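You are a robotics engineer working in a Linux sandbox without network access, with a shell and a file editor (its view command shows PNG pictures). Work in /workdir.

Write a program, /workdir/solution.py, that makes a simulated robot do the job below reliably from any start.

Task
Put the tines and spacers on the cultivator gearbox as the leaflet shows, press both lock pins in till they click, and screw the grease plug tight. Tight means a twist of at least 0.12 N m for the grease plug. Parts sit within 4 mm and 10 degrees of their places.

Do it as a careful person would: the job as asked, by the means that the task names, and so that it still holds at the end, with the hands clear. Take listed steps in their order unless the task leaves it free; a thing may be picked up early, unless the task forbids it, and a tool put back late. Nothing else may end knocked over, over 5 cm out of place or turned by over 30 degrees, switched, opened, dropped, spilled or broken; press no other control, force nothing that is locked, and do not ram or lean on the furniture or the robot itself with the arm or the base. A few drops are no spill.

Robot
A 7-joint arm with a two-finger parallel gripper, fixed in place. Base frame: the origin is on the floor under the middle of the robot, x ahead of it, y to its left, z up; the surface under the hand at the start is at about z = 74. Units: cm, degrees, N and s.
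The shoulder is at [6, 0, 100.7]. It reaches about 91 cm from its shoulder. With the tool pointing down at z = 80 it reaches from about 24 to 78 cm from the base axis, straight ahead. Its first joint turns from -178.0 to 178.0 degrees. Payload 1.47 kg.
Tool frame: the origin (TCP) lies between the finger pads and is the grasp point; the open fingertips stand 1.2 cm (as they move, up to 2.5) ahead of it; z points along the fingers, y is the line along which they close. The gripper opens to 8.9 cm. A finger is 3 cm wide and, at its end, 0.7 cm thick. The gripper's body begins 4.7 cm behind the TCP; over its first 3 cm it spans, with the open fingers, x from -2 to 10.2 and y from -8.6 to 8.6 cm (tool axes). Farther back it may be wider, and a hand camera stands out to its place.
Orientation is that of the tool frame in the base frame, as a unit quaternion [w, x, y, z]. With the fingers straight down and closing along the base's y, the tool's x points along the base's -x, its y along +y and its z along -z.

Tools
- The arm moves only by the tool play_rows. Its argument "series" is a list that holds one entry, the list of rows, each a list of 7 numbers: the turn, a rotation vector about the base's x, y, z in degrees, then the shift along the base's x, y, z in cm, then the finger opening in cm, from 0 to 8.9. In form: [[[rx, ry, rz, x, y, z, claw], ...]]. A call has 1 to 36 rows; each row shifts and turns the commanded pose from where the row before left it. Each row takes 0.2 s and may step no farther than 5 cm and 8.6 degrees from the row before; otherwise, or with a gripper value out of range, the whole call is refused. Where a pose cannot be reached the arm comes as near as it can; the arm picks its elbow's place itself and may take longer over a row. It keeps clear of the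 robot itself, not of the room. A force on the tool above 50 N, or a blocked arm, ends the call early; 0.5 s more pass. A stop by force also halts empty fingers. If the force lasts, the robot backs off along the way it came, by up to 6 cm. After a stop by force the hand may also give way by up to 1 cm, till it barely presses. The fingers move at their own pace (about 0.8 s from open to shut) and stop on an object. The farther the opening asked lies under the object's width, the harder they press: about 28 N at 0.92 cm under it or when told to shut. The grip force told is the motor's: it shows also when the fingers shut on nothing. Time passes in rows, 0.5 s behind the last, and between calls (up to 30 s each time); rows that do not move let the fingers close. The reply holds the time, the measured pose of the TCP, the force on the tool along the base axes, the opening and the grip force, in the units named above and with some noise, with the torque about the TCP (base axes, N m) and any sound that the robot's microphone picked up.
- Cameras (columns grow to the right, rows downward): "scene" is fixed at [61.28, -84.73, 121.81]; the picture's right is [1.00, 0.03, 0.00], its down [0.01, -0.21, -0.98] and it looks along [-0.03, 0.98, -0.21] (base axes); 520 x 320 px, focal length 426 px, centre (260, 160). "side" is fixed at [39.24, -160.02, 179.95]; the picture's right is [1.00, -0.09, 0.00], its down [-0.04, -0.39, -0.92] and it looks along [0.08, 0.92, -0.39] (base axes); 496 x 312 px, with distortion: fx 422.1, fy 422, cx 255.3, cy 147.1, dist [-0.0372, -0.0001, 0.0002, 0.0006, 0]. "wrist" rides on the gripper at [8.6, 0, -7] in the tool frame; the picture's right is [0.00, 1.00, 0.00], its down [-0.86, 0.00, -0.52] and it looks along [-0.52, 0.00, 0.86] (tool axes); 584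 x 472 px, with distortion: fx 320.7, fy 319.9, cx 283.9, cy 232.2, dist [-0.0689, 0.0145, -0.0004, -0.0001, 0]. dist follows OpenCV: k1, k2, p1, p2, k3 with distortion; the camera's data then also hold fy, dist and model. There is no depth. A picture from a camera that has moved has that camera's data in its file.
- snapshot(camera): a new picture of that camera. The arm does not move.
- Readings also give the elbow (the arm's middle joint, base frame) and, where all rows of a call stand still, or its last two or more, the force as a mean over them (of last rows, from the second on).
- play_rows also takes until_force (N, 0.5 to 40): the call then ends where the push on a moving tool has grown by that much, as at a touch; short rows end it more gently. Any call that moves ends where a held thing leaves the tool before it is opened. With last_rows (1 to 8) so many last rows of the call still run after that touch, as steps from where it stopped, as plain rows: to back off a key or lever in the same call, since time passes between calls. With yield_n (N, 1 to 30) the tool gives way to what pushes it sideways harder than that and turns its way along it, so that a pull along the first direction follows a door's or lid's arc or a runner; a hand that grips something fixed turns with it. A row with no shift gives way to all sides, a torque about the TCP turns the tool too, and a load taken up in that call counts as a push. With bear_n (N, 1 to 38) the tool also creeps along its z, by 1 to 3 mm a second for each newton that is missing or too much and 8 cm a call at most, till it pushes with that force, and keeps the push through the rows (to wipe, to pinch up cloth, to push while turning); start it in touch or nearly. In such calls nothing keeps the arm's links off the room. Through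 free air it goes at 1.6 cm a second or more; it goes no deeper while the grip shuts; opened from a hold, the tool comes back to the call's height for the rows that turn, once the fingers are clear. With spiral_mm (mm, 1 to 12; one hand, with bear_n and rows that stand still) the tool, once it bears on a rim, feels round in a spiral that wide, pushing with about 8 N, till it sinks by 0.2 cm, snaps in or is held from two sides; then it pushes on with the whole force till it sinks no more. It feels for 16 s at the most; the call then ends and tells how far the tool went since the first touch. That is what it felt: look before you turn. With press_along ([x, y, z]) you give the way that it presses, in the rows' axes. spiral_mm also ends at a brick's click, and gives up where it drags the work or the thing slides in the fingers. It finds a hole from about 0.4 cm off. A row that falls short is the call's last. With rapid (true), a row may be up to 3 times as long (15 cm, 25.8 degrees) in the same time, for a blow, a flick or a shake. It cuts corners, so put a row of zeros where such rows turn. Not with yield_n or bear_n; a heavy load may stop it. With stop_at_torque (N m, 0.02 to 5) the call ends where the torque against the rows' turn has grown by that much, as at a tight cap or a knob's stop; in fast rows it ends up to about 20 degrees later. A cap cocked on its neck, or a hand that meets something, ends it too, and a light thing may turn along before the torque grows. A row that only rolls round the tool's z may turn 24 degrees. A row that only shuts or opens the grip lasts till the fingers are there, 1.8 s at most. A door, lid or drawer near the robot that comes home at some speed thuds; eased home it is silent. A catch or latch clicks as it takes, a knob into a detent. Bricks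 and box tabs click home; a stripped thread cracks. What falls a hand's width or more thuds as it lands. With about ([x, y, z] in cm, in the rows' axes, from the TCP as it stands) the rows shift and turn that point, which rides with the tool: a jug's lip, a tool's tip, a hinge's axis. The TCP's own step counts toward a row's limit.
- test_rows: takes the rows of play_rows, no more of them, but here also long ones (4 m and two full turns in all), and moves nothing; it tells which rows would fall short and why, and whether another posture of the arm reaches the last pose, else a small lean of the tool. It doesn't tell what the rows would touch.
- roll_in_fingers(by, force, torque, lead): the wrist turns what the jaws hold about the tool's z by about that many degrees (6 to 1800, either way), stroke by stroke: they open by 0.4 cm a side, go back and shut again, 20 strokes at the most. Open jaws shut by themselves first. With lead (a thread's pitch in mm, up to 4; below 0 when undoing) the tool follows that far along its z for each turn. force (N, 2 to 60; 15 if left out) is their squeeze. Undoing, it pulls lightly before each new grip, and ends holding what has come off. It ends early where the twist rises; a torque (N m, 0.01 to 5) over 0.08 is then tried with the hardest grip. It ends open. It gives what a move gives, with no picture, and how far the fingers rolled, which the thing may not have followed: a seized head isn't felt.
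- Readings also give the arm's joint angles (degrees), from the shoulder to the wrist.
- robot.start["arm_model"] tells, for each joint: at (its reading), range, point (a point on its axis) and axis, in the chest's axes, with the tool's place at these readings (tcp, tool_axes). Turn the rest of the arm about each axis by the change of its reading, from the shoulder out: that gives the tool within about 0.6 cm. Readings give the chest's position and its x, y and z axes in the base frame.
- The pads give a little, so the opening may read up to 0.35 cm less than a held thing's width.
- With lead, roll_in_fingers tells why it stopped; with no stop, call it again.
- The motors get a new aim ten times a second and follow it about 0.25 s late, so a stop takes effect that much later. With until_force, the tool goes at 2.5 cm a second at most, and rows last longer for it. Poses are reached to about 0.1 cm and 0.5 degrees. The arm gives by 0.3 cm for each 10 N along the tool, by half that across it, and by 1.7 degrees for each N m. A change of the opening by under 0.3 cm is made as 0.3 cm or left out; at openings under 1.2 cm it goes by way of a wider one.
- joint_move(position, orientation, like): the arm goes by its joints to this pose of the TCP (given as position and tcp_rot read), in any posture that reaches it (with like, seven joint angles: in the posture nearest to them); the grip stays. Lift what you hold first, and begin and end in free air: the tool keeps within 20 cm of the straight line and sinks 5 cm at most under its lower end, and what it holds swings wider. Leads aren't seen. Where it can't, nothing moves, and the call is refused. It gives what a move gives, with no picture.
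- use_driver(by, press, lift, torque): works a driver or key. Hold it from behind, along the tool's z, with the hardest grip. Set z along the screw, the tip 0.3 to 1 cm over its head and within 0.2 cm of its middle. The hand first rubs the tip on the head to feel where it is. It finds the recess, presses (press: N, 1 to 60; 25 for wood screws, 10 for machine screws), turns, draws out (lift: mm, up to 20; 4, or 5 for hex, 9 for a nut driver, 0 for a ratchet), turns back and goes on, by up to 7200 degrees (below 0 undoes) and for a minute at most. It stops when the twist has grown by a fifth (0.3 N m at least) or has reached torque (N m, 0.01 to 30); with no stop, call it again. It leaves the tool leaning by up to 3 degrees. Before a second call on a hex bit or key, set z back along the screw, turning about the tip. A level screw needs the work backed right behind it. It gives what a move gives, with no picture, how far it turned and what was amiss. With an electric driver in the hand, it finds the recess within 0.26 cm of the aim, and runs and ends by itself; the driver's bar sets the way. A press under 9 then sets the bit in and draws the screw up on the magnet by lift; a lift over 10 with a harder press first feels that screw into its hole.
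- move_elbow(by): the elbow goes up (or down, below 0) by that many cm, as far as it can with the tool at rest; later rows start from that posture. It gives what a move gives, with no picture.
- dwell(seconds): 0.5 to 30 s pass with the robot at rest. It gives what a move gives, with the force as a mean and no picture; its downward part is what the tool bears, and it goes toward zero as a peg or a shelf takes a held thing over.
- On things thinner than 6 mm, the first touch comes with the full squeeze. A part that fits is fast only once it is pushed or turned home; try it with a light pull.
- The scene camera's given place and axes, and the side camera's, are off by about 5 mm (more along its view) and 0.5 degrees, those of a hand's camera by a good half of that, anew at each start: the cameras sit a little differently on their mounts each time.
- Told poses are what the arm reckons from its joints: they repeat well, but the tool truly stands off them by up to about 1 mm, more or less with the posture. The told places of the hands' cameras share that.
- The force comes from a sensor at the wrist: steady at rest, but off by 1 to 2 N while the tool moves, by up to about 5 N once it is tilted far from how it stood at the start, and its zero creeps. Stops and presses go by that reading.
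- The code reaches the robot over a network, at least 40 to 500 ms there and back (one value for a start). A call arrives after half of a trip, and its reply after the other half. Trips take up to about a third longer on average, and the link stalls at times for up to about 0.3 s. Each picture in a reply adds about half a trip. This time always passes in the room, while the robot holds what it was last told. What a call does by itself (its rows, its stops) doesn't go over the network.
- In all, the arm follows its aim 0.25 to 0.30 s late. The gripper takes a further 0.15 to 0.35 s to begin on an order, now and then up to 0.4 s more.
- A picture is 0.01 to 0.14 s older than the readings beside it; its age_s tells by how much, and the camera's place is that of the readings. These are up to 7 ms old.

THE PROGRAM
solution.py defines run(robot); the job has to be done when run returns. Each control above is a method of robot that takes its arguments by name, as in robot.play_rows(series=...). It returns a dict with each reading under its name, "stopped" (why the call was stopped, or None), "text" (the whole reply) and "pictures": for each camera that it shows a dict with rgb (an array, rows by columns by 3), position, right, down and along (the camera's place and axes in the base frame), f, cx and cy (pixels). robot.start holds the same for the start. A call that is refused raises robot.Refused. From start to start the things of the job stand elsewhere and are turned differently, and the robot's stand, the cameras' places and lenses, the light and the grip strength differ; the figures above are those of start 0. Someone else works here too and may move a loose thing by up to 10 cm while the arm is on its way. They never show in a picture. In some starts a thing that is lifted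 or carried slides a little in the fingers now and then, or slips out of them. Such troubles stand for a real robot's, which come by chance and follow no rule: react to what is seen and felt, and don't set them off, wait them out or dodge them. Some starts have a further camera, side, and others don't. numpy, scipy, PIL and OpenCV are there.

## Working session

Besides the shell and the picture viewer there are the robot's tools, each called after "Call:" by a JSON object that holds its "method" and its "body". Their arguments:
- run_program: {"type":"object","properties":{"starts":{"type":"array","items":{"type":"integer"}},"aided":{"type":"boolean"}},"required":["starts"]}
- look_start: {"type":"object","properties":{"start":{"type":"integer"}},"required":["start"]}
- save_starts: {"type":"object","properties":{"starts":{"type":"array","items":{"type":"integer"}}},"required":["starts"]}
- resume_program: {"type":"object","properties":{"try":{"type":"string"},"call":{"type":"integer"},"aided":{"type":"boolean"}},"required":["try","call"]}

Start 0 reads:
time_s: 0.0
position: [33.39, 37.12, 116.8]
tcp_rot: [0.0, 0.001, 1.0, 0.0]
wrist_force: [0.0, 0.0, 0.0]
wrist_torque: [0.0, 0.0, 0.0]
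width: 8.89
grasp_force: 0.0
joint angles: [50.8, 0.2, 2.8, 83.5, 0.0, 96.4, -126.3]
elbow: [9.19, 4.29, 130.0]
chest position: [0.0, 0.0, 100.7]
chest axes: [[1.0, 0.0004, 0.0], [-0.0004, 1.0, 0.0], [0.0, 0.0, 1.0]]
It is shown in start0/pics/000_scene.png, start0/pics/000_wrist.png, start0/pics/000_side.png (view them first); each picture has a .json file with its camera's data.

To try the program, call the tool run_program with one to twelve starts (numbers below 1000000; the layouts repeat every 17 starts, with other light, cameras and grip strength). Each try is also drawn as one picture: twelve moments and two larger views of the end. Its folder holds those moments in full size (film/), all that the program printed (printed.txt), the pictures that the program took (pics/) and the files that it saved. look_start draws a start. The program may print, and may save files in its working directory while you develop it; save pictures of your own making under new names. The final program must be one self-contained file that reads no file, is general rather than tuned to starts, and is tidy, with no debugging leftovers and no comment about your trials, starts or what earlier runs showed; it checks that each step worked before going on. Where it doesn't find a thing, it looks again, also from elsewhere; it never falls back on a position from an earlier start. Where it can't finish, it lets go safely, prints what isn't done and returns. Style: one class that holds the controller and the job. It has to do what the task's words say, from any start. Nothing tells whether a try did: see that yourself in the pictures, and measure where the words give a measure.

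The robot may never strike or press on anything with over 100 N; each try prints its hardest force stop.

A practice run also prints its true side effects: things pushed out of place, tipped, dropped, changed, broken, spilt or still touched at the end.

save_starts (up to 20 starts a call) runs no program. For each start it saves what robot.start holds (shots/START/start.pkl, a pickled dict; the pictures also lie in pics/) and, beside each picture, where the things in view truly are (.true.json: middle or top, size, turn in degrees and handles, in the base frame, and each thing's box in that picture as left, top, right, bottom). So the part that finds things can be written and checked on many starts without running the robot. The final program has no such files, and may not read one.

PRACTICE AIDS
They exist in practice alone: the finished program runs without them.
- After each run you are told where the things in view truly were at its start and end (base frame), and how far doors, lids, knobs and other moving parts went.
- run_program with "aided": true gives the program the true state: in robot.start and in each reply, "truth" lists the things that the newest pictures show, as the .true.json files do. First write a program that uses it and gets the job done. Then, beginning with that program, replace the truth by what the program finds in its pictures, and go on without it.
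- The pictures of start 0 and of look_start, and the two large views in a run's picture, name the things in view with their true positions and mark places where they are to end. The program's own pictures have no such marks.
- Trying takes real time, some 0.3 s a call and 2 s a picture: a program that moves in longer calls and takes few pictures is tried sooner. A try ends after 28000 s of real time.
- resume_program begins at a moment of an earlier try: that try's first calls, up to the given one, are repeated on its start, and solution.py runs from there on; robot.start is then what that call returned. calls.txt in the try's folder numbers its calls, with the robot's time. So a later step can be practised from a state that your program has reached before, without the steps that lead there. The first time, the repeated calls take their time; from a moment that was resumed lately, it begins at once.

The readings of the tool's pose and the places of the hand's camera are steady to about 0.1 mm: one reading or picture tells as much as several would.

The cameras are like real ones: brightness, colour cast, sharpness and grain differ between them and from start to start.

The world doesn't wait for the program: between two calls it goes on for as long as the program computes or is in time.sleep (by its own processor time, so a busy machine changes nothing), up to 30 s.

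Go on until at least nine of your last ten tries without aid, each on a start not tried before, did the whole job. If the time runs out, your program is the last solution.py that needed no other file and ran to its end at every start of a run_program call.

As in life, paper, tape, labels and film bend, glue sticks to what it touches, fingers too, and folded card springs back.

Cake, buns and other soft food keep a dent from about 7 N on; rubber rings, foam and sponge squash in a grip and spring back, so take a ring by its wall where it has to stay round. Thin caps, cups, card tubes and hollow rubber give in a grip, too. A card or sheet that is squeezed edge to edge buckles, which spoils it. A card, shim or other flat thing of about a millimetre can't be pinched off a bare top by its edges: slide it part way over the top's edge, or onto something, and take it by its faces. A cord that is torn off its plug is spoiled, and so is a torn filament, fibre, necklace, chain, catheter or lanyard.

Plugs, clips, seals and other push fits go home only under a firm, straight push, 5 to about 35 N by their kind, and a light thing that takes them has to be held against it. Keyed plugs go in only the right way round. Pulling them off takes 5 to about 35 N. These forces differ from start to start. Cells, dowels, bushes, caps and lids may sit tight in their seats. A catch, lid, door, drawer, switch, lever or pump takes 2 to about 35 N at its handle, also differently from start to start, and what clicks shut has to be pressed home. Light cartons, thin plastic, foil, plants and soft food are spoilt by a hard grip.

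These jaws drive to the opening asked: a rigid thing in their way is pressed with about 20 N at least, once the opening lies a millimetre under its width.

```bash
cd /workdir; ls -laR . | head -50; cat start0/pics/*.json; nproc; free -g
```

```text
.:
total 16
drwxr-xr-x  4 agent agent 4096 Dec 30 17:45 .
drwxr-xr-x 22 root  root  4096 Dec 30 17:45 ..
drwxr-xr-x  2 agent agent 4096 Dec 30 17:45 pics
drwxr-xr-x  3 agent agent 4096 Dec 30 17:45 start0

./pics:
total 8
drwxr-xr-x 2 agent agent 4096 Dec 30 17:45 .
drwxr-xr-x 4 agent agent 4096 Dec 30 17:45 ..

./start0:
total 12
drwxr-xr-x 3 agent agent 4096 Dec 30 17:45 .
drwxr-xr-x 4 agent agent 4096 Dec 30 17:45 ..
drwxr-xr-x 2 agent agent 4096 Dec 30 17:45 pics

./start0/pics:
total 960
drwxr-xr-x 2 agent agent   4096 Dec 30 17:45 .
drwxr-xr-x 3 agent agent   4096 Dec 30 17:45 ..
-rw-r--r-- 1 agent agent    195 Jan  1  1970 000_scene.json
-rw-r--r-- 1 agent agent 324523 Jan  1  1970 000_scene.png
-rw-r--r-- 1 agent agent    276 Jan  1  1970 000_side.json
-rw-r--r-- 1 agent agent 273511 Jan  1  1970 000_side.png
-rw-r--r-- 1 agent agent    273 Jan  1  1970 000_wrist.json
-rw-r--r-- 1 agent agent 357437 Jan  1  1970 000_wrist.png
{"position": [61.28, -84.73, 121.81], "right": [0.9994, 0.0343, 0.0], "down": [0.0072, -0.2104, -0.9776], "along": [-0.0335, 0.977, -0.2105], "f": 426.4, "cx": 260.0, "cy": 160.0, "age_s": 0.045}{"position": [39.24, -160.02, 179.95], "right": [0.9958, -0.0919, 0.0], "down": [-0.0356, -0.3855, -0.922], "along": [0.0847, 0.9181, -0.3872], "f": 422.1, "cx": 255.3, "cy": 147.1, "fy": 422.0, "dist": [-0.0372, -0.0001, 0.0002, 0.0006, 0], "model": "radial", "age_s": 0.023}{"position": [24.75, 37.01, 123.9], "right": [0.0006, 1.0, -0.0012], "down": [0.8563, 0.0002, 0.5166], "along": [0.5166, -0.0014, -0.8563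], "f": 320.7, "cx": 283.9, "cy": 232.2, "fy": 319.9, "dist": [-0.0689, 0.0145, -0.0004, -0.0001, 0], "model": "radial", "age_s": 0.041}2
               total        used        free      shared  buff/cache   available
Mem:               3           0           3           0           0           3
Swap:              0           0           0
```

View /workdir/start0/pics/000_scene.png

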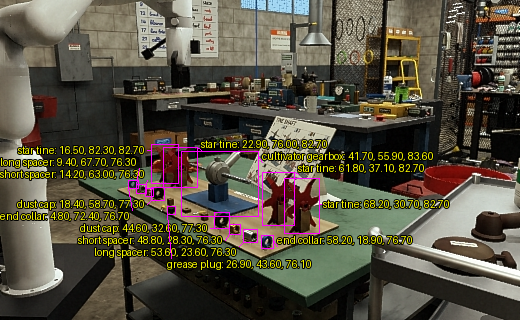

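View /workdir/start0/pics/000_wrist.png

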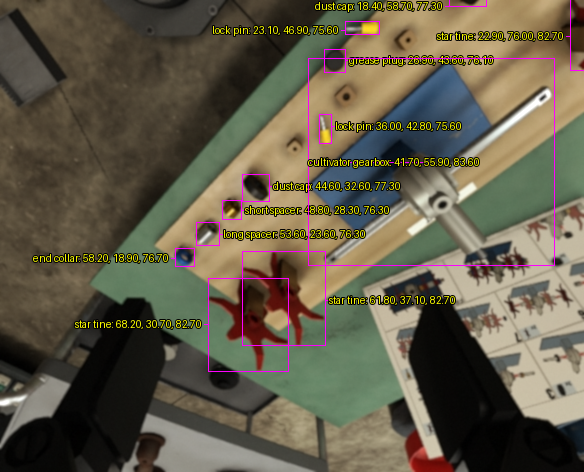

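View /workdir/start0/pics/000_side.png

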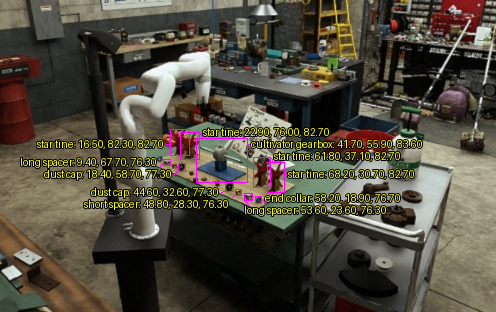

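Call:
{"method": "save_starts", "body": {"starts": [0,1,2,3,4,5,6,7,8,9,10,11,12,13,14,15,16]}}

```text
shots/0: start.pkl, pics/000_scene.true.json, pics/000_wrist.true.json, pics/000_side.true.json
shots/1: start.pkl, pics/000_scene.true.json, pics/000_wrist.true.json, pics/000_side.true.json
shots/2: start.pkl, pics/000_scene.true.json, pics/000_wrist.true.json, pics/000_side.true.json
shots/3: start.pkl, pics/000_scene.true.json, pics/000_wrist.true.json, pics/000_side.true.json
shots/4: start.pkl, pics/000_scene.true.json, pics/000_wrist.true.json, pics/000_side.true.json
shots/5: start.pkl, pics/000_scene.true.json, pics/000_wrist.true.json, pics/000_side.true.json
shots/6: start.pkl, pics/000_scene.true.json, pics/000_wrist.true.json, pics/000_side.true.json
shots/7: start.pkl, pics/000_scene.true.json, pics/000_wrist.true.json, pics/000_side.true.json
shots/8: start.pkl, pics/000_scene.true.json, pics/000_wrist.true.json, pics/000_side.true.json
shots/9: start.pkl, pics/000_scene.true.json, pics/000_wrist.true.json, pics/000_side.true.json
shots/10: start.pkl, pics/000_scene.true.json, pics/000_wrist.true.json, pics/000_side.true.json
shots/11: start.pkl, pics/000_scene.true.json, pics/000_wrist.true.json, pics/000_side.true.json
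shots/12: start.pkl, pics/000_scene.true.json, pics/000_wrist.true.json, pics/000_side.true.json
shots/13: start.pkl, pics/000_scene.true.json, pics/000_wrist.true.json, pics/000_side.true.json
shots/14: start.pkl, pics/000_scene.true.json, pics/000_wrist.true.json, pics/000_side.true.json
shots/15: start.pkl, pics/000_scene.true.json, pics/000_wrist.true.json, pics/000_side.true.json
shots/16: start.pkl, pics/000_scene.true.json, pics/000_wrist.true.json, pics/000_side.true.json
```

```bash
cd /workdir; ls -R shots/0; cat shots/0/pics/000_wrist.true.json; echo; cat shots/0/pics/000_scene.true.json; python3 -c "
import pickle
d=pickle.load(open('shots/0/start.pkl','rb'))
for k,v in d.items():
    if k!='pictures': print(k,':',v)
for k,v in d['pictures'].items():
    print(k,{a:(b if a!='rgb' else b.shape) for a,b in v.items()})
"; python3 -V; pip list 2>/dev/null
```

```text
shots/0:
pics
start.pkl

shots/0/pics:
000_scene.json
000_scene.png
000_scene.true.json
000_side.json
000_side.png
000_side.true.json
000_wrist.json
000_wrist.png
000_wrist.true.json
{"time_s": 0.0, "things": [{"name": "dust cap", "centre": [18.4, 58.7, 77.3], "size": [4.6, 4.6, 1.2], "yaw": -135.0, "tilt": 90, "foot_top_z": [74.9, 79.7], "box": [449, -19, 486, 6]}, {"name": "short spacer", "centre": [14.2, 63.0, 76.3], "size": [2.7, 2.7, 1.6], "yaw": -135.0, "tilt": 90, "foot_top_z": [74.9, 77.8]}, {"name": "star tine", "centre": [22.9, 76.0, 82.7], "size": [15.2, 17.0, 2.5], "yaw": 45.0, "tilt": 90, "foot_top_z": [74.8, 90.7], "box": [570, -3, 589, 70]}, {"name": "long spacer", "centre": [9.4, 67.7, 76.3], "size": [2.7, 2.7, 3.0], "yaw": -135.0, "tilt": 90, "foot_top_z": [74.9, 77.8]}, {"name": "star tine", "centre": [16.5, 82.3, 82.7], "size": [15.2, 17.0, 2.5], "yaw": 45.0, "tilt": 90, "foot_top_z":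 [74.8, 90.7]}, {"name": "end collar", "centre": [4.8, 72.4, 76.7], "size": [3.4, 3.4, 1.0], "yaw": -135.0, "tilt": 90, "foot_top_z": [74.9, 78.5]}, {"name": "dust cap", "centre": [44.6, 32.6, 77.3], "size": [4.6, 4.6, 1.2], "yaw": -135.0, "tilt": 90, "foot_top_z": [74.9, 79.7], "box": [242, 174, 269, 201]}, {"name": "short spacer", "centre": [48.8, 28.3, 76.3], "size": [2.7, 2.7, 1.6], "yaw": -135.0, "tilt": 90, "foot_top_z": [74.9, 77.8], "box": [222, 200, 241, 219]}, {"name": "star tine", "centre": [61.8, 37.1, 82.7], "size": [15.2, 17.0, 2.5], "yaw": 45.0, "tilt": 90, "foot_top_z": [74.8, 90.7], "box": [242, 251, 325, 345]}, {"name": "long spacer", "centre": [53.6, 23.6, 76.3], "size": [2.7, 2.7, 3.0], "yaw": -135.0, "tilt": 90, "foot_top_z": [74.9, 77.8], "box": [196, 222, 219, 245]}, {"name": "star tine", "centre": [68.2, 30.7, 82.7], "size": [15.2, 17.0, 2.5], "yaw": 45.0, "tilt": 90, "foot_top_z": [74.8, 90.7], "box": [208, 278, 288, 371]}, {"name": "end collar", "centre": [58.2, 18.9, 76.7], "size": [3.4, 3.4, 1.0], "yaw": -135.0, "tilt": 90, "foot_top_z": [74.9, 78.5], "box": [175, 248, 194, 266]}, {"name": "lock pin", "centre": [23.1, 46.9, 75.6], "size": [1.3, 1.3, 4.1], "yaw": 3.0, "tilt": 90, "foot_top_z": [74.9, 76.4], "box": [345, 21, 379, 34]}, {"name": "lock pin", "centre": [36.0, 42.8, 75.6], "size": [1.3, 1.3, 4.1], "yaw": 105.0, "tilt": 90, "foot_top_z": [74.9, 76.4], "box": [319, 114, 331, 143]}, {"name": "grease plug", "centre": [26.9, 43.6, 76.1], "size": [2.5, 2.5, 2.2], "yaw": -127.0, "tilt": 0, "foot_top_z": [75.0, 77.2], "box": [324, 49, 345, 72]}, {"name": "cultivator gearbox", "centre": [41.7, 55.9, 83.6], "size": [33.2, 17.0, 17.2], "yaw": -45.0, "tilt": 0, "foot_top_z": [75.0, 92.2], "box": [308, 58, 554, 265]}]}
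{"time_s": 0.0, "things": [{"name": "dust cap", "centre": [18.4, 58.7, 77.3], "size": [4.6, 4.6, 1.2], "yaw": -135.0, "tilt": 90, "foot_top_z": [74.9, 79.7], "box": [151, 187, 164, 200]}, {"name": "short spacer", "centre": [14.2, 63.0, 76.3], "size": [2.7, 2.7, 1.6], "yaw": -135.0, "tilt": 90, "foot_top_z": [74.9, 77.8], "box": [145, 188, 153, 196]}, {"name": "star tine", "centre": [22.9, 76.0, 82.7], "size": [15.2, 17.0, 2.5], "yaw": 45.0, "tilt": 90, "foot_top_z": [74.8, 90.7], "box": [163, 147, 197, 187]}, {"name": "long spacer", "centre": [9.4, 67.7, 76.3], "size": [2.7, 2.7, 3.0], "yaw": -135.0, "tilt": 90, "foot_top_z": [74.9, 77.8], "box": [136, 184, 146, 193]}, {"name": "star tine", "centre": [16.5, 82.3, 82.7], "size": [15.2, 17.0, 2.5], "yaw": 45.0, "tilt": 90, "foot_top_z": [74.8, 90.7], "box": [151, 144, 178, 183]}, {"name": "end collar", "centre": [4.8, 72.4, 76.7], "size": [3.4, 3.4, 1.0], "yaw": -135.0, "tilt": 90, "foot_top_z": [74.9, 78.5], "box": [128, 180, 138, 188]}, {"name": "dust cap", "centre": [44.6, 32.6, 77.3], "size": [4.6, 4.6, 1.2], "yaw": -135.0, "tilt": 90, "foot_top_z": [74.9, 79.7], "box": [214, 212, 229, 228]}, {"name": "short spacer", "centre": [48.8, 28.3, 76.3], "size": [2.7, 2.7, 1.6], "yaw": -135.0, "tilt": 90, "foot_top_z": [74.9, 77.8], "box": [229, 224, 240, 234]}, {"name": "star tine", "centre": [61.8, 37.1, 82.7], "size": [15.2, 17.0, 2.5], "yaw": 45.0, "tilt": 90, "foot_top_z": [74.8, 90.7], "box": [262, 172, 294, 225]}, {"name": "long spacer", "centre": [53.6, 23.6, 76.3], "size": [2.7, 2.7, 3.0], "yaw": -135.0, "tilt": 90, "foot_top_z": [74.9, 77.8], "box": [243, 229, 257, 242]}, {"name": "star tine", "centre": [68.2, 30.7, 82.7], "size": [15.2, 17.0, 2.5], "yaw": 45.0, "tilt": 90, "foot_top_z": [74.8, 90.7], "box": [284, 178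, 319, 233]}, {"name": "end collar", "centre": [58.2, 18.9, 76.7], "size": [3.4, 3.4, 1.0], "yaw": -135.0, "tilt": 90, "foot_top_z": [74.9, 78.5], "box": [261, 235, 273, 248]}, {"name": "lock pin", "centre": [23.1, 46.9, 75.6], "size": [1.3, 1.3, 4.1], "yaw": 3.0, "tilt": 90, "foot_top_z": [74.9, 76.4]}, {"name": "lock pin", "centre": [36.0, 42.8, 75.6], "size": [1.3, 1.3, 4.1], "yaw": 105.0, "tilt": 90, "foot_top_z": [74.9, 76.4]}, {"name": "grease plug", "centre": [26.9, 43.6, 76.1], "size": [2.5, 2.5, 2.2], "yaw": -127.0, "tilt": 0, "foot_top_z": [75.0, 77.2], "box": [167, 206, 175, 214]}, {"name": "cultivator gearbox", "centre": [41.7, 55.9, 83.6], "size": [33.2, 17.0, 17.2], "yaw": -45.0, "tilt": 0, "foot_top_z": [75.0, 92.2], "box": [181, 151, 258, 216]}]}stopped : None
text : time_s: 0.0
position: [33.39, 37.12, 116.8]
tcp_rot: [0.0, 0.001, 1.0, 0.0]
wrist_force: [0.0, 0.0, 0.0]
wrist_torque: [0.0, 0.0, 0.0]
width: 8.89
grasp_force: 0.0
joint angles: [50.8, 0.2, 2.8, 83.5, 0.0, 96.4, -126.3]
elbow: [9.19, 4.29, 130.0]
chest position: [0.0, 0.0, 100.7]
chest axes: [[1.0, 0.0004, 0.0], [-0.0004, 1.0, 0.0], [0.0, 0.0, 1.0]]
time_s : 0.0
position : [33.39, 37.12, 116.8]
tcp_rot : [0.0, 0.001, 1.0, 0.0]
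wrist_force : [0.0, 0.0, 0.0]
wrist_torque : [0.0, 0.0, 0.0]
width : 8.89
grasp_force : 0.0
joint angles : [50.8, 0.2, 2.8, 83.5, 0.0, 96.4, -126.3]
elbow : [9.19, 4.29, 130.0]
chest position : [0.0, 0.0, 100.7]
chest axes : [[1.0, 0.0004, 0.0], [-0.0004, 1.0, 0.0], [0.0, 0.0, 1.0]]
arm_model : {'at': [50.79, 0.17, 2.75, 83.49, 0.02, 96.36, -126.33], 'range': [[-175.0, 175.0], [-116.0, 118.0], [-175.0, 175.0], [-3.0, 181.0], [-175.0, 175.0], [-95.0, 178.0], [-175.0, 175.0]], 'point': [[6.0, 0.0, 0.0], [6.0, 0.0, 0.0], [6.05, 0.07, 29.3], [9.17, 4.29, 29.28], [28.89, 30.98, 40.77], [28.89, 30.98, 40.77], [33.4, 37.09, 31.07]], 'axis': [[0.0, 0.0, 1.0], [-0.7749, 0.6321, 0.0], [0.0019, 0.0023, 1.0], [-0.8043, 0.5942, 0.0001], [0.5906, 0.7994, 0.1104], [-0.8044, 0.5941, 0.0005], [-0.0006, 0.0, -1.0]], 'slides': [False, False, False, False, False, False, False], 'tcp': [33.39, 37.09, 16.09], 'tool_axes': [[-1.0, 0.0021, 0.0006], [0.0021, 1.0, 0.0], [-0.0006, 0.0, -1.0]]}
scene {'position': array([ 61.28, -84.73, 121.81]), 'right': array([0.9994, 0.0343, 0.    ]), 'down': array([ 0.0072, -0.2104, -0.9776]), 'along': array([-0.0335,  0.977 , -0.2105]), 'f': 426.4, 'cx': 260.0, 'cy': 160.0, 'age_s': 0.045, 'rgb': (320, 520, 3)}
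wrist {'position': array([ 24.75,  37.01, 123.9 ]), 'right': array([ 6.0e-04,  1.0e+00, -1.2e-03]), 'down': array([8.563e-01, 2.000e-04, 5.166e-01]), 'along': array([ 0.5166, -0.0014, -0.8563]), 'f': 320.7, 'cx': 283.9, 'cy': 232.2, 'fy': 319.9, 'dist': array([-0.0689,  0.0145, -0.0004, -0.0001,  0.    ]), 'model': 'radial', 'age_s': 0.041, 'rgb': (472, 584, 3)}
side {'position': array([  39.24, -160.02,  179.95]), 'right': array([ 0.9958, -0.0919,  0.    ]), 'down': array([-0.0356, -0.3855, -0.922 ]), 'along': array([ 0.0847,  0.9181, -0.3872]), 'f': 422.1, 'cx': 255.3, 'cy': 147.1, 'fy': 422.0, 'dist': array([-0.0372, -0.0001,  0.0002,  0.0006,  0.    ]), 'model': 'radial', 'age_s': 0.023, 'rgb': (312, 496, 3)}
Python 3.13.15
```

```bash
cd /workdir; mkdir -p v; cat > tab.py <<'E'
import json,pickle,numpy as np
for s in range(17):
    d=pickle.load(open(f'shots/{s}/start.pkl','rb'))
    th={}
    for c in ['wrist','scene','side']:
        try: t=json.load(open(f'shots/{s}/pics/000_{c}.true.json'))
        except: continue
        for x in t['things']: th[(x['name'],tuple(x['centre']))]=x
    g=[x for x in th.values() if 'gearbox' in x['name']][0]
    a=np.radians(g['yaw']); R=np.array([[np.cos(a),np.sin(a),0],[-np.sin(a),np.cos(a),0],[0,0,1]])
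    print('==',s,'tcp',d['position'],d['tcp_rot'],d['joint angles'],'gear',g['centre'],g['yaw'],g['size'],g['foot_top_z'],list(d['pictures']), 'chest',d['chest position'], d['pictures']['wrist']['rgb'].shape,d['pictures']['wrist']['f'])
    L=[]
    for x in th.values():
        p=R@(np.array(x['centre'])-np.array([g['centre'][0],g['centre'][1],g['foot_top_z'][0]]))
        L.append((x['name'],np.round(p,1).tolist(),x['size'],(x['yaw']-g['yaw']+180)%360-180,x['tilt']))
    for l in sorted(L): print('   ',l)
E
python3 tab.py
```

```text
== 0 tcp [33.39, 37.12, 116.8] [0.0, 0.001, 1.0, 0.0] [50.8, 0.2, 2.8, 83.5, 0.0, 96.4, -126.3] gear [41.7, 55.9, 83.6] -45.0 [33.2, 17.0, 17.2] [75.0, 92.2] ['scene', 'wrist', 'side'] chest [0.0, 0.0, 100.7] (472, 584, 3) 320.7
    ('cultivator gearbox', [0.0, 0.0, 8.6], [33.2, 17.0, 17.2], 0.0, 0)
    ('dust cap', [-18.5, -14.5, 2.3], [4.6, 4.6, 1.2], -90.0, 90)
    ('dust cap', [18.5, -14.4, 2.3], [4.6, 4.6, 1.2], -90.0, 90)
    ('end collar', [-37.8, -14.4, 1.7], [3.4, 3.4, 1.0], -90.0, 90)
    ('end collar', [37.8, -14.5, 1.7], [3.4, 3.4, 1.0], -90.0, 90)
    ('grease plug', [-1.8, -19.2, 1.1], [2.5, 2.5, 2.2], -82.0, 0)
    ('lock pin', [-6.8, -19.5, 0.6], [1.3, 1.3, 4.1], 48.0, 90)
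    ('lock pin', [5.2, -13.3, 0.6], [1.3, 1.3, 4.1], 150.0, 90)
    ('long spacer', [-31.2, -14.5, 1.3], [2.7, 2.7, 3.0], -90.0, 90)
    ('long spacer', [31.3, -14.4, 1.3], [2.7, 2.7, 3.0], -90.0, 90)
    ('short spacer', [-24.5, -14.4, 1.3], [2.7, 2.7, 1.6], -90.0, 90)
    ('short spacer', [24.5, -14.5, 1.3], [2.7, 2.7, 1.6], -90.0, 90)
    ('star tine', [-36.5, 0.8, 7.7], [15.2, 17.0, 2.5], 90.0, 90)
    ('star tine', [-27.5, 0.9, 7.7], [15.2, 17.0, 2.5], 90.0, 90)
    ('star tine', [27.5, 0.9, 7.7], [15.2, 17.0, 2.5], 90.0, 90)
    ('star tine', [36.6, 0.9, 7.7], [15.2, 17.0, 2.5], 90.0, 90)Traceback (most recent call last):
  File "/workdir/tab.py", line 9, in <module>
    g=[x for x in th.values() if 'gearbox' in x['name']][0]
      ~~~~~~~~~~~~~~~~~~~~~~~~~~~~~~~~~~~~~~~~~~~~~~~~~~^^^
IndexError: list index out of range
```

```bash
cd /workdir; python3 -c "
import pickle,numpy as np,cv2
for k,ss in enumerate([range(0,6),range(6,12),range(12,17)]):
  ims=[]
  for s in ss:
    d=pickle.load(open(f'shots/{s}/start.pkl','rb'))
    im=cv2.resize(d['pictures']['wrist']['rgb'],(584,472))[:,:,::-1].copy()
    cv2.putText(im,str(s),(5,25),0,1,(0,255,255),2)
    ims.append(im)
  while len(ims)<6: ims.append(ims[0]*0)
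  cv2.imwrite(f'v/w{k}.png',np.vstack([np.hstack(ims[:3]),np.hstack(ims[3:])]))
"
```

```text
(no output)
```

```bash
cd /workdir; sed -i "s/'gearbox' in x\['name'\]/x['size'][0]>25/" tab.py; python3 tab.py
```

```text
== 0 tcp [33.39, 37.12, 116.8] [0.0, 0.001, 1.0, 0.0] [50.8, 0.2, 2.8, 83.5, 0.0, 96.4, -126.3] gear [41.7, 55.9, 83.6] -45.0 [33.2, 17.0, 17.2] [75.0, 92.2] ['scene', 'wrist', 'side'] chest [0.0, 0.0, 100.7] (472, 584, 3) 320.7
    ('cultivator gearbox', [0.0, 0.0, 8.6], [33.2, 17.0, 17.2], 0.0, 0)
    ('dust cap', [-18.5, -14.5, 2.3], [4.6, 4.6, 1.2], -90.0, 90)
    ('dust cap', [18.5, -14.4, 2.3], [4.6, 4.6, 1.2], -90.0, 90)
    ('end collar', [-37.8, -14.4, 1.7], [3.4, 3.4, 1.0], -90.0, 90)
    ('end collar', [37.8, -14.5, 1.7], [3.4, 3.4, 1.0], -90.0, 90)
    ('grease plug', [-1.8, -19.2, 1.1], [2.5, 2.5, 2.2], -82.0, 0)
    ('lock pin', [-6.8, -19.5, 0.6], [1.3, 1.3, 4.1], 48.0, 90)
    ('lock pin', [5.2, -13.3, 0.6], [1.3, 1.3, 4.1], 150.0, 90)
    ('long spacer', [-31.2, -14.5, 1.3], [2.7, 2.7, 3.0], -90.0, 90)
    ('long spacer', [31.3, -14.4, 1.3], [2.7, 2.7, 3.0], -90.0, 90)
    ('short spacer', [-24.5, -14.4, 1.3], [2.7, 2.7, 1.6], -90.0, 90)
    ('short spacer', [24.5, -14.5, 1.3], [2.7, 2.7, 1.6], -90.0, 90)
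    ('star tine', [-36.5, 0.8, 7.7], [15.2, 17.0, 2.5], 90.0, 90)
    ('star tine', [-27.5, 0.9, 7.7], [15.2, 17.0, 2.5], 90.0, 90)
    ('star tine', [27.5, 0.9, 7.7], [15.2, 17.0, 2.5], 90.0, 90)
    ('star tine', [36.6, 0.9, 7.7], [15.2, 17.0, 2.5], 90.0, 90)Traceback (most recent call last):
  File "/workdir/tab.py", line 9, in <module>
    g=[x for x in th.values() if x['size'][0]>25][0]
      ~~~~~~~~~~~~~~~~~~~~~~~~~~~~~~~~~~~~~~~~~~~^^^
IndexError: list index out of range
```

View /workdir/v/w0.png

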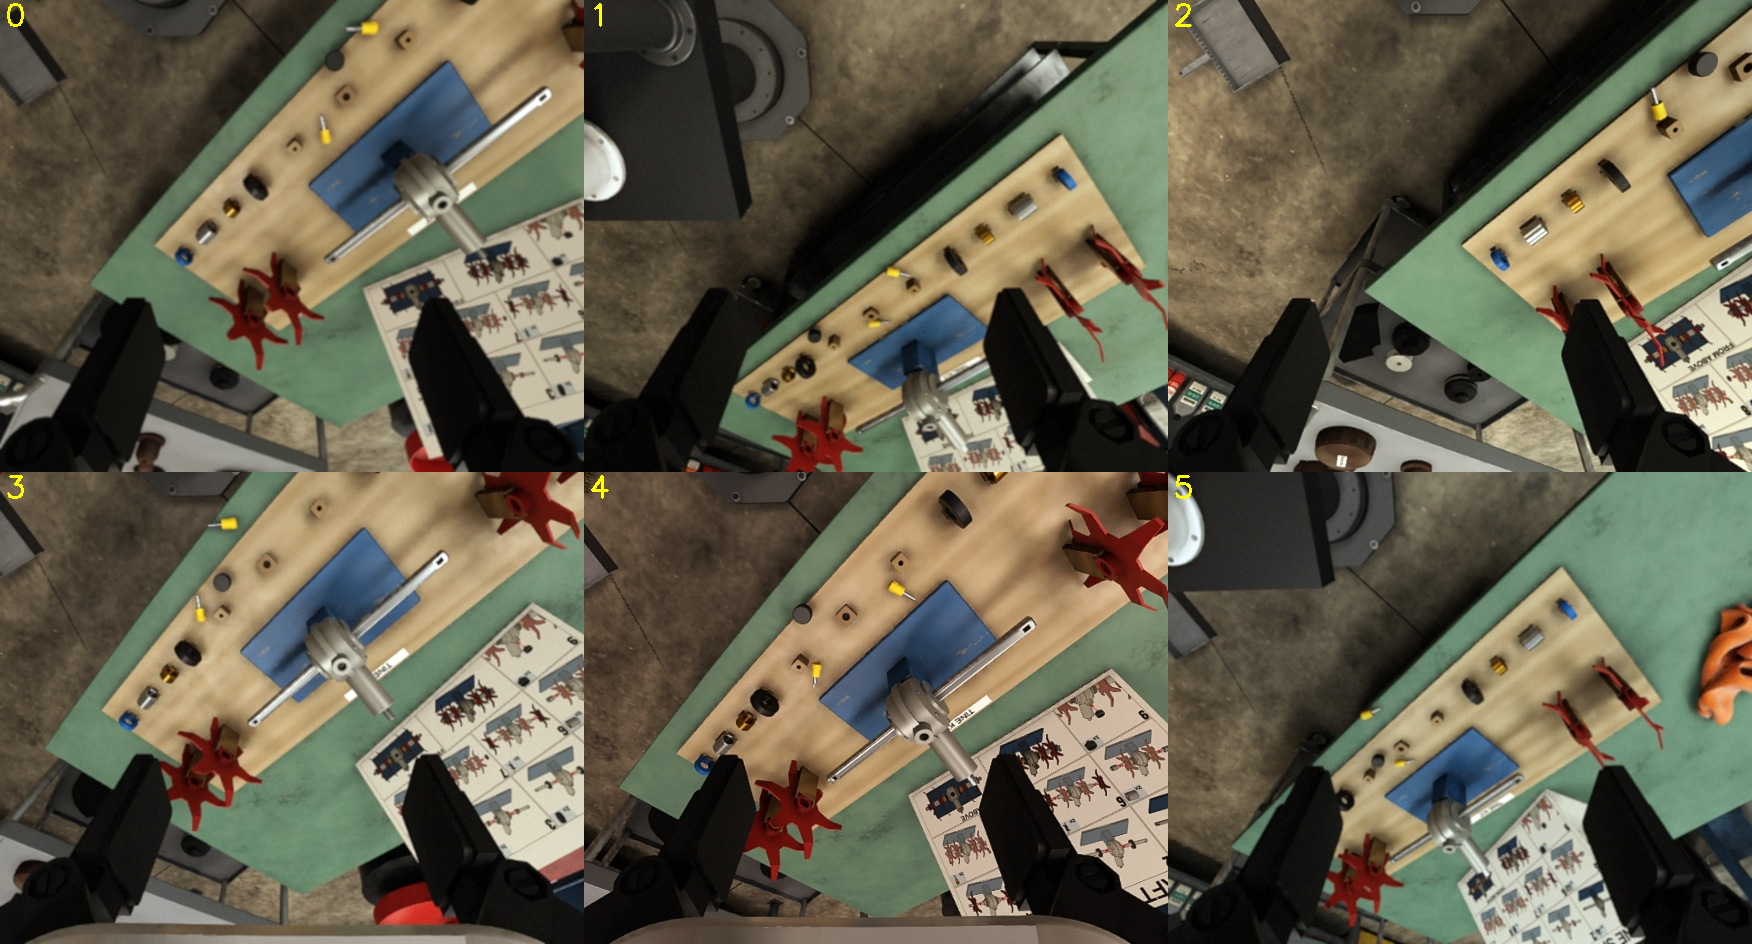

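```bash
cd /workdir; cat shots/1/pics/000_wrist.true.json | head -c 1500; echo;  cat shots/3/pics/000_wrist.true.json | head -c 3500; echo; for s in $(seq 0 16); do python3 - <<E
import json,glob
for f in sorted(glob.glob('shots/$s/pics/*.true.json')):
    t=json.load(open(f)); print(f,len(t['things']),sorted(set(x['name'] for x in t['things'])))
E
done
```

```text
{"time_s": 0.0, "things": [{"name": "dust cap", "centre": [22.0, 55.2, 77.3], "size": [4.6, 4.6, 1.2], "yaw": -135.0, "tilt": 90, "foot_top_z": [74.9, 79.7], "box": [360, 248, 384, 276]}, {"name": "short spacer", "centre": [17.7, 59.4, 76.3], "size": [2.7, 2.7, 1.6], "yaw": -135.0, "tilt": 90, "foot_top_z": [74.9, 77.8], "box": [392, 226, 412, 245]}, {"name": "star tine", "centre": [26.5, 72.4, 82.7], "size": [15.2, 17.0, 2.5], "yaw": 45.0, "tilt": 90, "foot_top_z": [74.8, 90.7], "box": [448, 257, 522, 365]}, {"name": "long spacer", "centre": [13.0, 64.2, 76.3], "size": [2.7, 2.7, 3.0], "yaw": -135.0, "tilt": 90, "foot_top_z": [74.9, 77.8], "box": [425, 194, 454, 222]}, {"name": "star tine", "centre": [20.1, 78.8, 82.7], "size": [15.2, 17.0, 2.5], "yaw": 45.0, "tilt": 90, "foot_top_z": [74.8, 90.7], "box": [506, 223, 586, 332]}, {"name": "end collar", "centre": [8.3, 68.8, 76.7], "size": [3.4, 3.4, 1.0], "yaw": -135.0, "tilt": 90, "foot_top_z": [74.9, 78.5], "box": [470, 168, 493, 190]}, {"name": "dust cap", "centre": [48.1, 29.0, 77.3], "size": [4.6, 4.6, 1.2], "yaw": -135.0, "tilt": 90, "foot_top_z": [74.9, 79.7], "box": [211, 355, 233, 379]}, {"name": "short spacer", "centre": [52.4, 24.8, 76.3], "size": [2.7, 2.7, 1.6], "yaw": -135.0, "tilt": 90, "foot_top_z": [74.9, 77.8], "box": [197, 367, 212, 383]}, {"name": "star tine", "centre": [65.4, 33.5, 82.7], "size": [15.2, 17.0, 2.5], "yaw": 45.0, "tilt": 90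, "foot_top_z": [74.8, 90.7], "box": [212, 395, 280, 476]}, {"name": 
{"time_s": 0.0, "things": [{"name": "dust cap", "centre": [22.0, 41.1, 77.3], "size": [4.6, 4.6, 1.2], "yaw": -135.0, "tilt": 90, "foot_top_z": [74.9, 79.7], "box": [357, -21, 387, 2]}, {"name": "short spacer", "centre": [17.7, 45.3, 76.3], "size": [2.7, 2.7, 1.6], "yaw": -135.0, "tilt": 90, "foot_top_z": [74.9, 77.8]}, {"name": "star tine", "centre": [26.5, 58.3, 82.7], "size": [15.2, 17.0, 2.5], "yaw": 45.0, "tilt": 90, "foot_top_z": [74.8, 90.7], "box": [480, -17, 581, 78]}, {"name": "long spacer", "centre": [13.0, 50.0, 76.3], "size": [2.7, 2.7, 3.0], "yaw": -135.0, "tilt": 90, "foot_top_z": [74.9, 77.8]}, {"name": "star tine", "centre": [20.1, 64.7, 82.7], "size": [15.2, 17.0, 2.5], "yaw": 45.0, "tilt": 90, "foot_top_z": [74.8, 90.7], "box": [555, -14, 587, 14]}, {"name": "end collar", "centre": [8.3, 54.7, 76.7], "size": [3.4, 3.4, 1.0], "yaw": -135.0, "tilt": 90, "foot_top_z": [74.9, 78.5]}, {"name": "dust cap", "centre": [48.1, 14.9, 77.3], "size": [4.6, 4.6, 1.2], "yaw": -135.0, "tilt": 90, "foot_top_z": [74.9, 79.7], "box": [174, 168, 202, 195]}, {"name": "short spacer", "centre": [52.4, 10.7, 76.3], "size": [2.7, 2.7, 1.6], "yaw": -135.0, "tilt": 90, "foot_top_z": [74.9, 77.8], "box": [160, 194, 178, 212]}, {"name": "star tine", "centre": [65.4, 19.4, 82.7], "size": [15.2, 17.0, 2.5], "yaw": 45.0, "tilt": 90, "foot_top_z": [74.8, 90.7], "box": [177, 245, 263, 335]}, {"name": "long spacer", "centre": [57.1, 5.9, 76.3], "size": [2.7, 2.7, 3.0], "yaw": -135.0, "tilt": 90, "foot_top_z": [74.9, 77.8], "box": [136, 216, 159, 237]}, {"name": "star tine", "centre": [71.7, 13.1, 82.7], "size": [15.2, 17.0, 2.5], "yaw": 45.0, "tilt": 90, "foot_top_z": [74.8, 90.7], "box": [159, 271, 230, 360]}, {"name":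 "end collar", "centre": [61.8, 1.3, 76.7], "size": [3.4, 3.4, 1.0], "yaw": -135.0, "tilt": 90, "foot_top_z": [74.9, 78.5], "box": [118, 241, 138, 259]}, {"name": "lock pin", "centre": [29.8, 21.7, 74.7], "size": [1.3, 1.3, 4.1], "yaw": 3.0, "tilt": 90, "foot_top_z": [73.9, 75.4], "box": [208, 46, 237, 57]}, {"name": "lock pin", "centre": [41.2, 17.3, 75.6], "size": [1.3, 1.3, 4.1], "yaw": 93.0, "tilt": 90, "foot_top_z": [74.9, 76.4], "box": [195, 122, 206, 150]}, {"name": "grease plug", "centre": [37.3, 21.4, 76.1], "size": [2.5, 2.5, 2.2], "yaw": 10.0, "tilt": 0, "foot_top_z": [75.0, 77.2], "box": [213, 101, 232, 120]}, {"name": "cultivator gearbox", "centre": [45.2, 38.2, 83.6], "size": [33.2, 17.0, 17.2], "yaw": -45.0, "tilt": 0, "foot_top_z": [75.0, 92.2], "box": [240, 55, 452, 255]}]}
shots/0/pics/000_scene.true.json 16 ['cultivator gearbox', 'dust cap', 'end collar', 'grease plug', 'lock pin', 'long spacer', 'short spacer', 'star tine']
shots/0/pics/000_side.true.json 16 ['cultivator gearbox', 'dust cap', 'end collar', 'grease plug', 'lock pin', 'long spacer', 'short spacer', 'star tine']
shots/0/pics/000_wrist.true.json 16 ['cultivator gearbox', 'dust cap', 'end collar', 'grease plug', 'lock pin', 'long spacer', 'short spacer', 'star tine']
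shots/1/pics/000_scene.true.json 15 ['dust cap', 'end collar', 'grease plug', 'lock pin', 'long spacer', 'short spacer', 'star tine']
shots/1/pics/000_side.true.json 15 ['dust cap', 'end collar', 'grease plug', 'lock pin', 'long spacer', 'short spacer', 'star tine']
shots/1/pics/000_wrist.true.json 15 ['dust cap', 'end collar', 'grease plug', 'lock pin', 'long spacer', 'short spacer', 'star tine']
shots/2/pics/000_scene.true.json 15 ['dust cap', 'end collar', 'grease plug', 'lock pin', 'long spacer', 'short spacer', 'star tine']
shots/2/pics/000_side.true.json 15 ['dust cap', 'end collar', 'grease plug', 'lock pin', 'long spacer', 'short spacer', 'star tine']
shots/2/pics/000_wrist.true.json 15 ['dust cap', 'end collar', 'grease plug', 'lock pin', 'long spacer', 'short spacer', 'star tine']
shots/3/pics/000_scene.true.json 16 ['cultivator gearbox', 'dust cap', 'end collar', 'grease plug', 'lock pin', 'long spacer', 'short spacer', 'star tine']
shots/3/pics/000_side.true.json 16 ['cultivator gearbox', 'dust cap', 'end collar', 'grease plug', 'lock pin', 'long spacer', 'short spacer', 'star tine']
shots/3/pics/000_wrist.true.json 16 ['cultivator gearbox', 'dust cap', 'end collar', 'grease plug', 'lock pin', 'long spacer', 'short spacer', 'star tine']
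shots/4/pics/000_scene.true.json 15 ['cultivator gearbox', 'dust cap', 'end collar', 'grease plug', 'lock pin', 'long spacer', 'short spacer', 'star tine', 'tine kit board']
shots/4/pics/000_side.true.json 15 ['cultivator gearbox', 'dust cap', 'end collar', 'grease plug', 'lock pin', 'long spacer', 'short spacer', 'star tine', 'tine kit board']
shots/4/pics/000_wrist.true.json 15 ['cultivator gearbox', 'dust cap', 'end collar', 'grease plug', 'lock pin', 'long spacer', 'short spacer', 'star tine', 'tine kit board']
shots/5/pics/000_scene.true.json 15 ['dust cap', 'end collar', 'grease plug', 'lock pin', 'long spacer', 'short spacer', 'star tine']
shots/5/pics/000_side.true.json 15 ['dust cap', 'end collar', 'grease plug', 'lock pin', 'long spacer', 'short spacer', 'star tine']
shots/5/pics/000_wrist.true.json 15 ['dust cap', 'end collar', 'grease plug', 'lock pin', 'long spacer', 'short spacer', 'star tine']
shots/6/pics/000_scene.true.json 13 ['dust cap', 'end collar', 'grease plug', 'lock pin', 'long spacer', 'short spacer', 'star tine']
shots/6/pics/000_side.true.json 13 ['dust cap', 'end collar', 'grease plug', 'lock pin', 'long spacer', 'short spacer', 'star tine']
shots/6/pics/000_wrist.true.json 13 ['dust cap', 'end collar', 'grease plug', 'lock pin', 'long spacer', 'short spacer', 'star tine']
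shots/7/pics/000_scene.true.json 15 ['dust cap', 'end collar', 'grease plug', 'lock pin', 'long spacer', 'short spacer', 'star tine']
shots/7/pics/000_side.true.json 15 ['dust cap', 'end collar', 'grease plug', 'lock pin', 'long spacer', 'short spacer', 'star tine']
shots/7/pics/000_wrist.true.json 15 ['dust cap', 'end collar', 'grease plug', 'lock pin', 'long spacer', 'short spacer', 'star tine']
shots/8/pics/000_scene.true.json 16 ['cultivator gearbox', 'dust cap', 'end collar', 'grease plug', 'lock pin', 'long spacer', 'short spacer', 'star tine']
shots/8/pics/000_side.true.json 16 ['cultivator gearbox', 'dust cap', 'end collar', 'grease plug', 'lock pin', 'long spacer', 'short spacer', 'star tine']
shots/8/pics/000_wrist.true.json 16 ['cultivator gearbox', 'dust cap', 'end collar', 'grease plug', 'lock pin', 'long spacer', 'short spacer', 'star tine']
shots/9/pics/000_scene.true.json 15 ['cultivator gearbox', 'dust cap', 'end collar', 'grease plug', 'lock pin', 'long spacer', 'short spacer', 'star tine']
shots/9/pics/000_side.true.json 15 ['cultivator gearbox', 'dust cap', 'end collar', 'grease plug', 'lock pin', 'long spacer', 'short spacer', 'star tine']
shots/9/pics/000_wrist.true.json 15 ['cultivator gearbox', 'dust cap', 'end collar', 'grease plug', 'lock pin', 'long spacer', 'short spacer', 'star tine']
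shots/10/pics/000_scene.true.json 16 ['cultivator gearbox', 'dust cap', 'end collar', 'grease plug', 'lock pin', 'long spacer', 'short spacer', 'star tine', 'tine kit board']
shots/10/pics/000_side.true.json 16 ['cultivator gearbox', 'dust cap', 'end collar', 'grease plug', 'lock pin', 'long spacer', 'short spacer', 'star tine', 'tine kit board']
shots/10/pics/000_wrist.true.json 16 ['cultivator gearbox', 'dust cap', 'end collar', 'grease plug', 'lock pin', 'long spacer', 'short spacer', 'star tine', 'tine kit board']
shots/11/pics/000_scene.true.json 16 ['cultivator gearbox', 'dust cap', 'end collar', 'grease plug', 'lock pin', 'long spacer', 'short spacer', 'star tine']
shots/11/pics/000_side.true.json 16 ['cultivator gearbox', 'dust cap', 'end collar', 'grease plug', 'lock pin', 'long spacer', 'short spacer', 'star tine']
shots/11/pics/000_wrist.true.json 16 ['cultivator gearbox', 'dust cap', 'end collar', 'grease plug', 'lock pin', 'long spacer', 'short spacer', 'star tine']
shots/12/pics/000_scene.true.json 13 ['dust cap', 'end collar', 'grease plug', 'lock pin', 'long spacer', 'short spacer', 'star tine']
shots/12/pics/000_side.true.json 13 ['dust cap', 'end collar', 'grease plug', 'lock pin', 'long spacer', 'short spacer', 'star tine']
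shots/12/pics/000_wrist.true.json 13 ['dust cap', 'end collar', 'grease plug', 'lock pin', 'long spacer', 'short spacer', 'star tine']
shots/13/pics/000_scene.true.json 16 ['cultivator gearbox', 'dust cap', 'end collar', 'grease plug', 'lock pin', 'long spacer', 'short spacer', 'star tine']
shots/13/pics/000_side.true.json 16 ['cultivator gearbox', 'dust cap', 'end collar', 'grease plug', 'lock pin', 'long spacer', 'short spacer', 'star tine']
shots/13/pics/000_wrist.true.json 16 ['cultivator gearbox', 'dust cap', 'end collar', 'grease plug', 'lock pin', 'long spacer', 'short spacer', 'star tine']
shots/14/pics/000_scene.true.json 14 ['dust cap', 'end collar', 'grease plug', 'lock pin', 'long spacer', 'short spacer', 'star tine']
shots/14/pics/000_side.true.json 14 ['dust cap', 'end collar', 'grease plug', 'lock pin', 'long spacer', 'short spacer', 'star tine']
shots/14/pics/000_wrist.true.json 14 ['dust cap', 'end collar', 'grease plug', 'lock pin', 'long spacer', 'short spacer', 'star tine']
shots/15/pics/000_scene.true.json 15 ['dust cap', 'end collar', 'grease plug', 'lock pin', 'long spacer', 'short spacer', 'star tine']
shots/15/pics/000_side.true.json 15 ['dust cap', 'end collar', 'grease plug', 'lock pin', 'long spacer', 'short spacer', 'star tine']
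shots/15/pics/000_wrist.true.json 15 ['dust cap', 'end collar', 'grease plug', 'lock pin', 'long spacer', 'short spacer', 'star tine']
shots/16/pics/000_scene.true.json 16 ['cultivator gearbox', 'dust cap', 'end collar', 'grease plug', 'lock pin', 'long spacer', 'short spacer', 'star tine']
shots/16/pics/000_side.true.json 16 ['cultivator gearbox', 'dust cap', 'end collar', 'grease plug', 'lock pin', 'long spacer', 'short spacer', 'star tine']
shots/16/pics/000_wrist.true.json 16 ['cultivator gearbox', 'dust cap', 'end collar', 'grease plug', 'lock pin', 'long spacer', 'short spacer', 'star tine']
```

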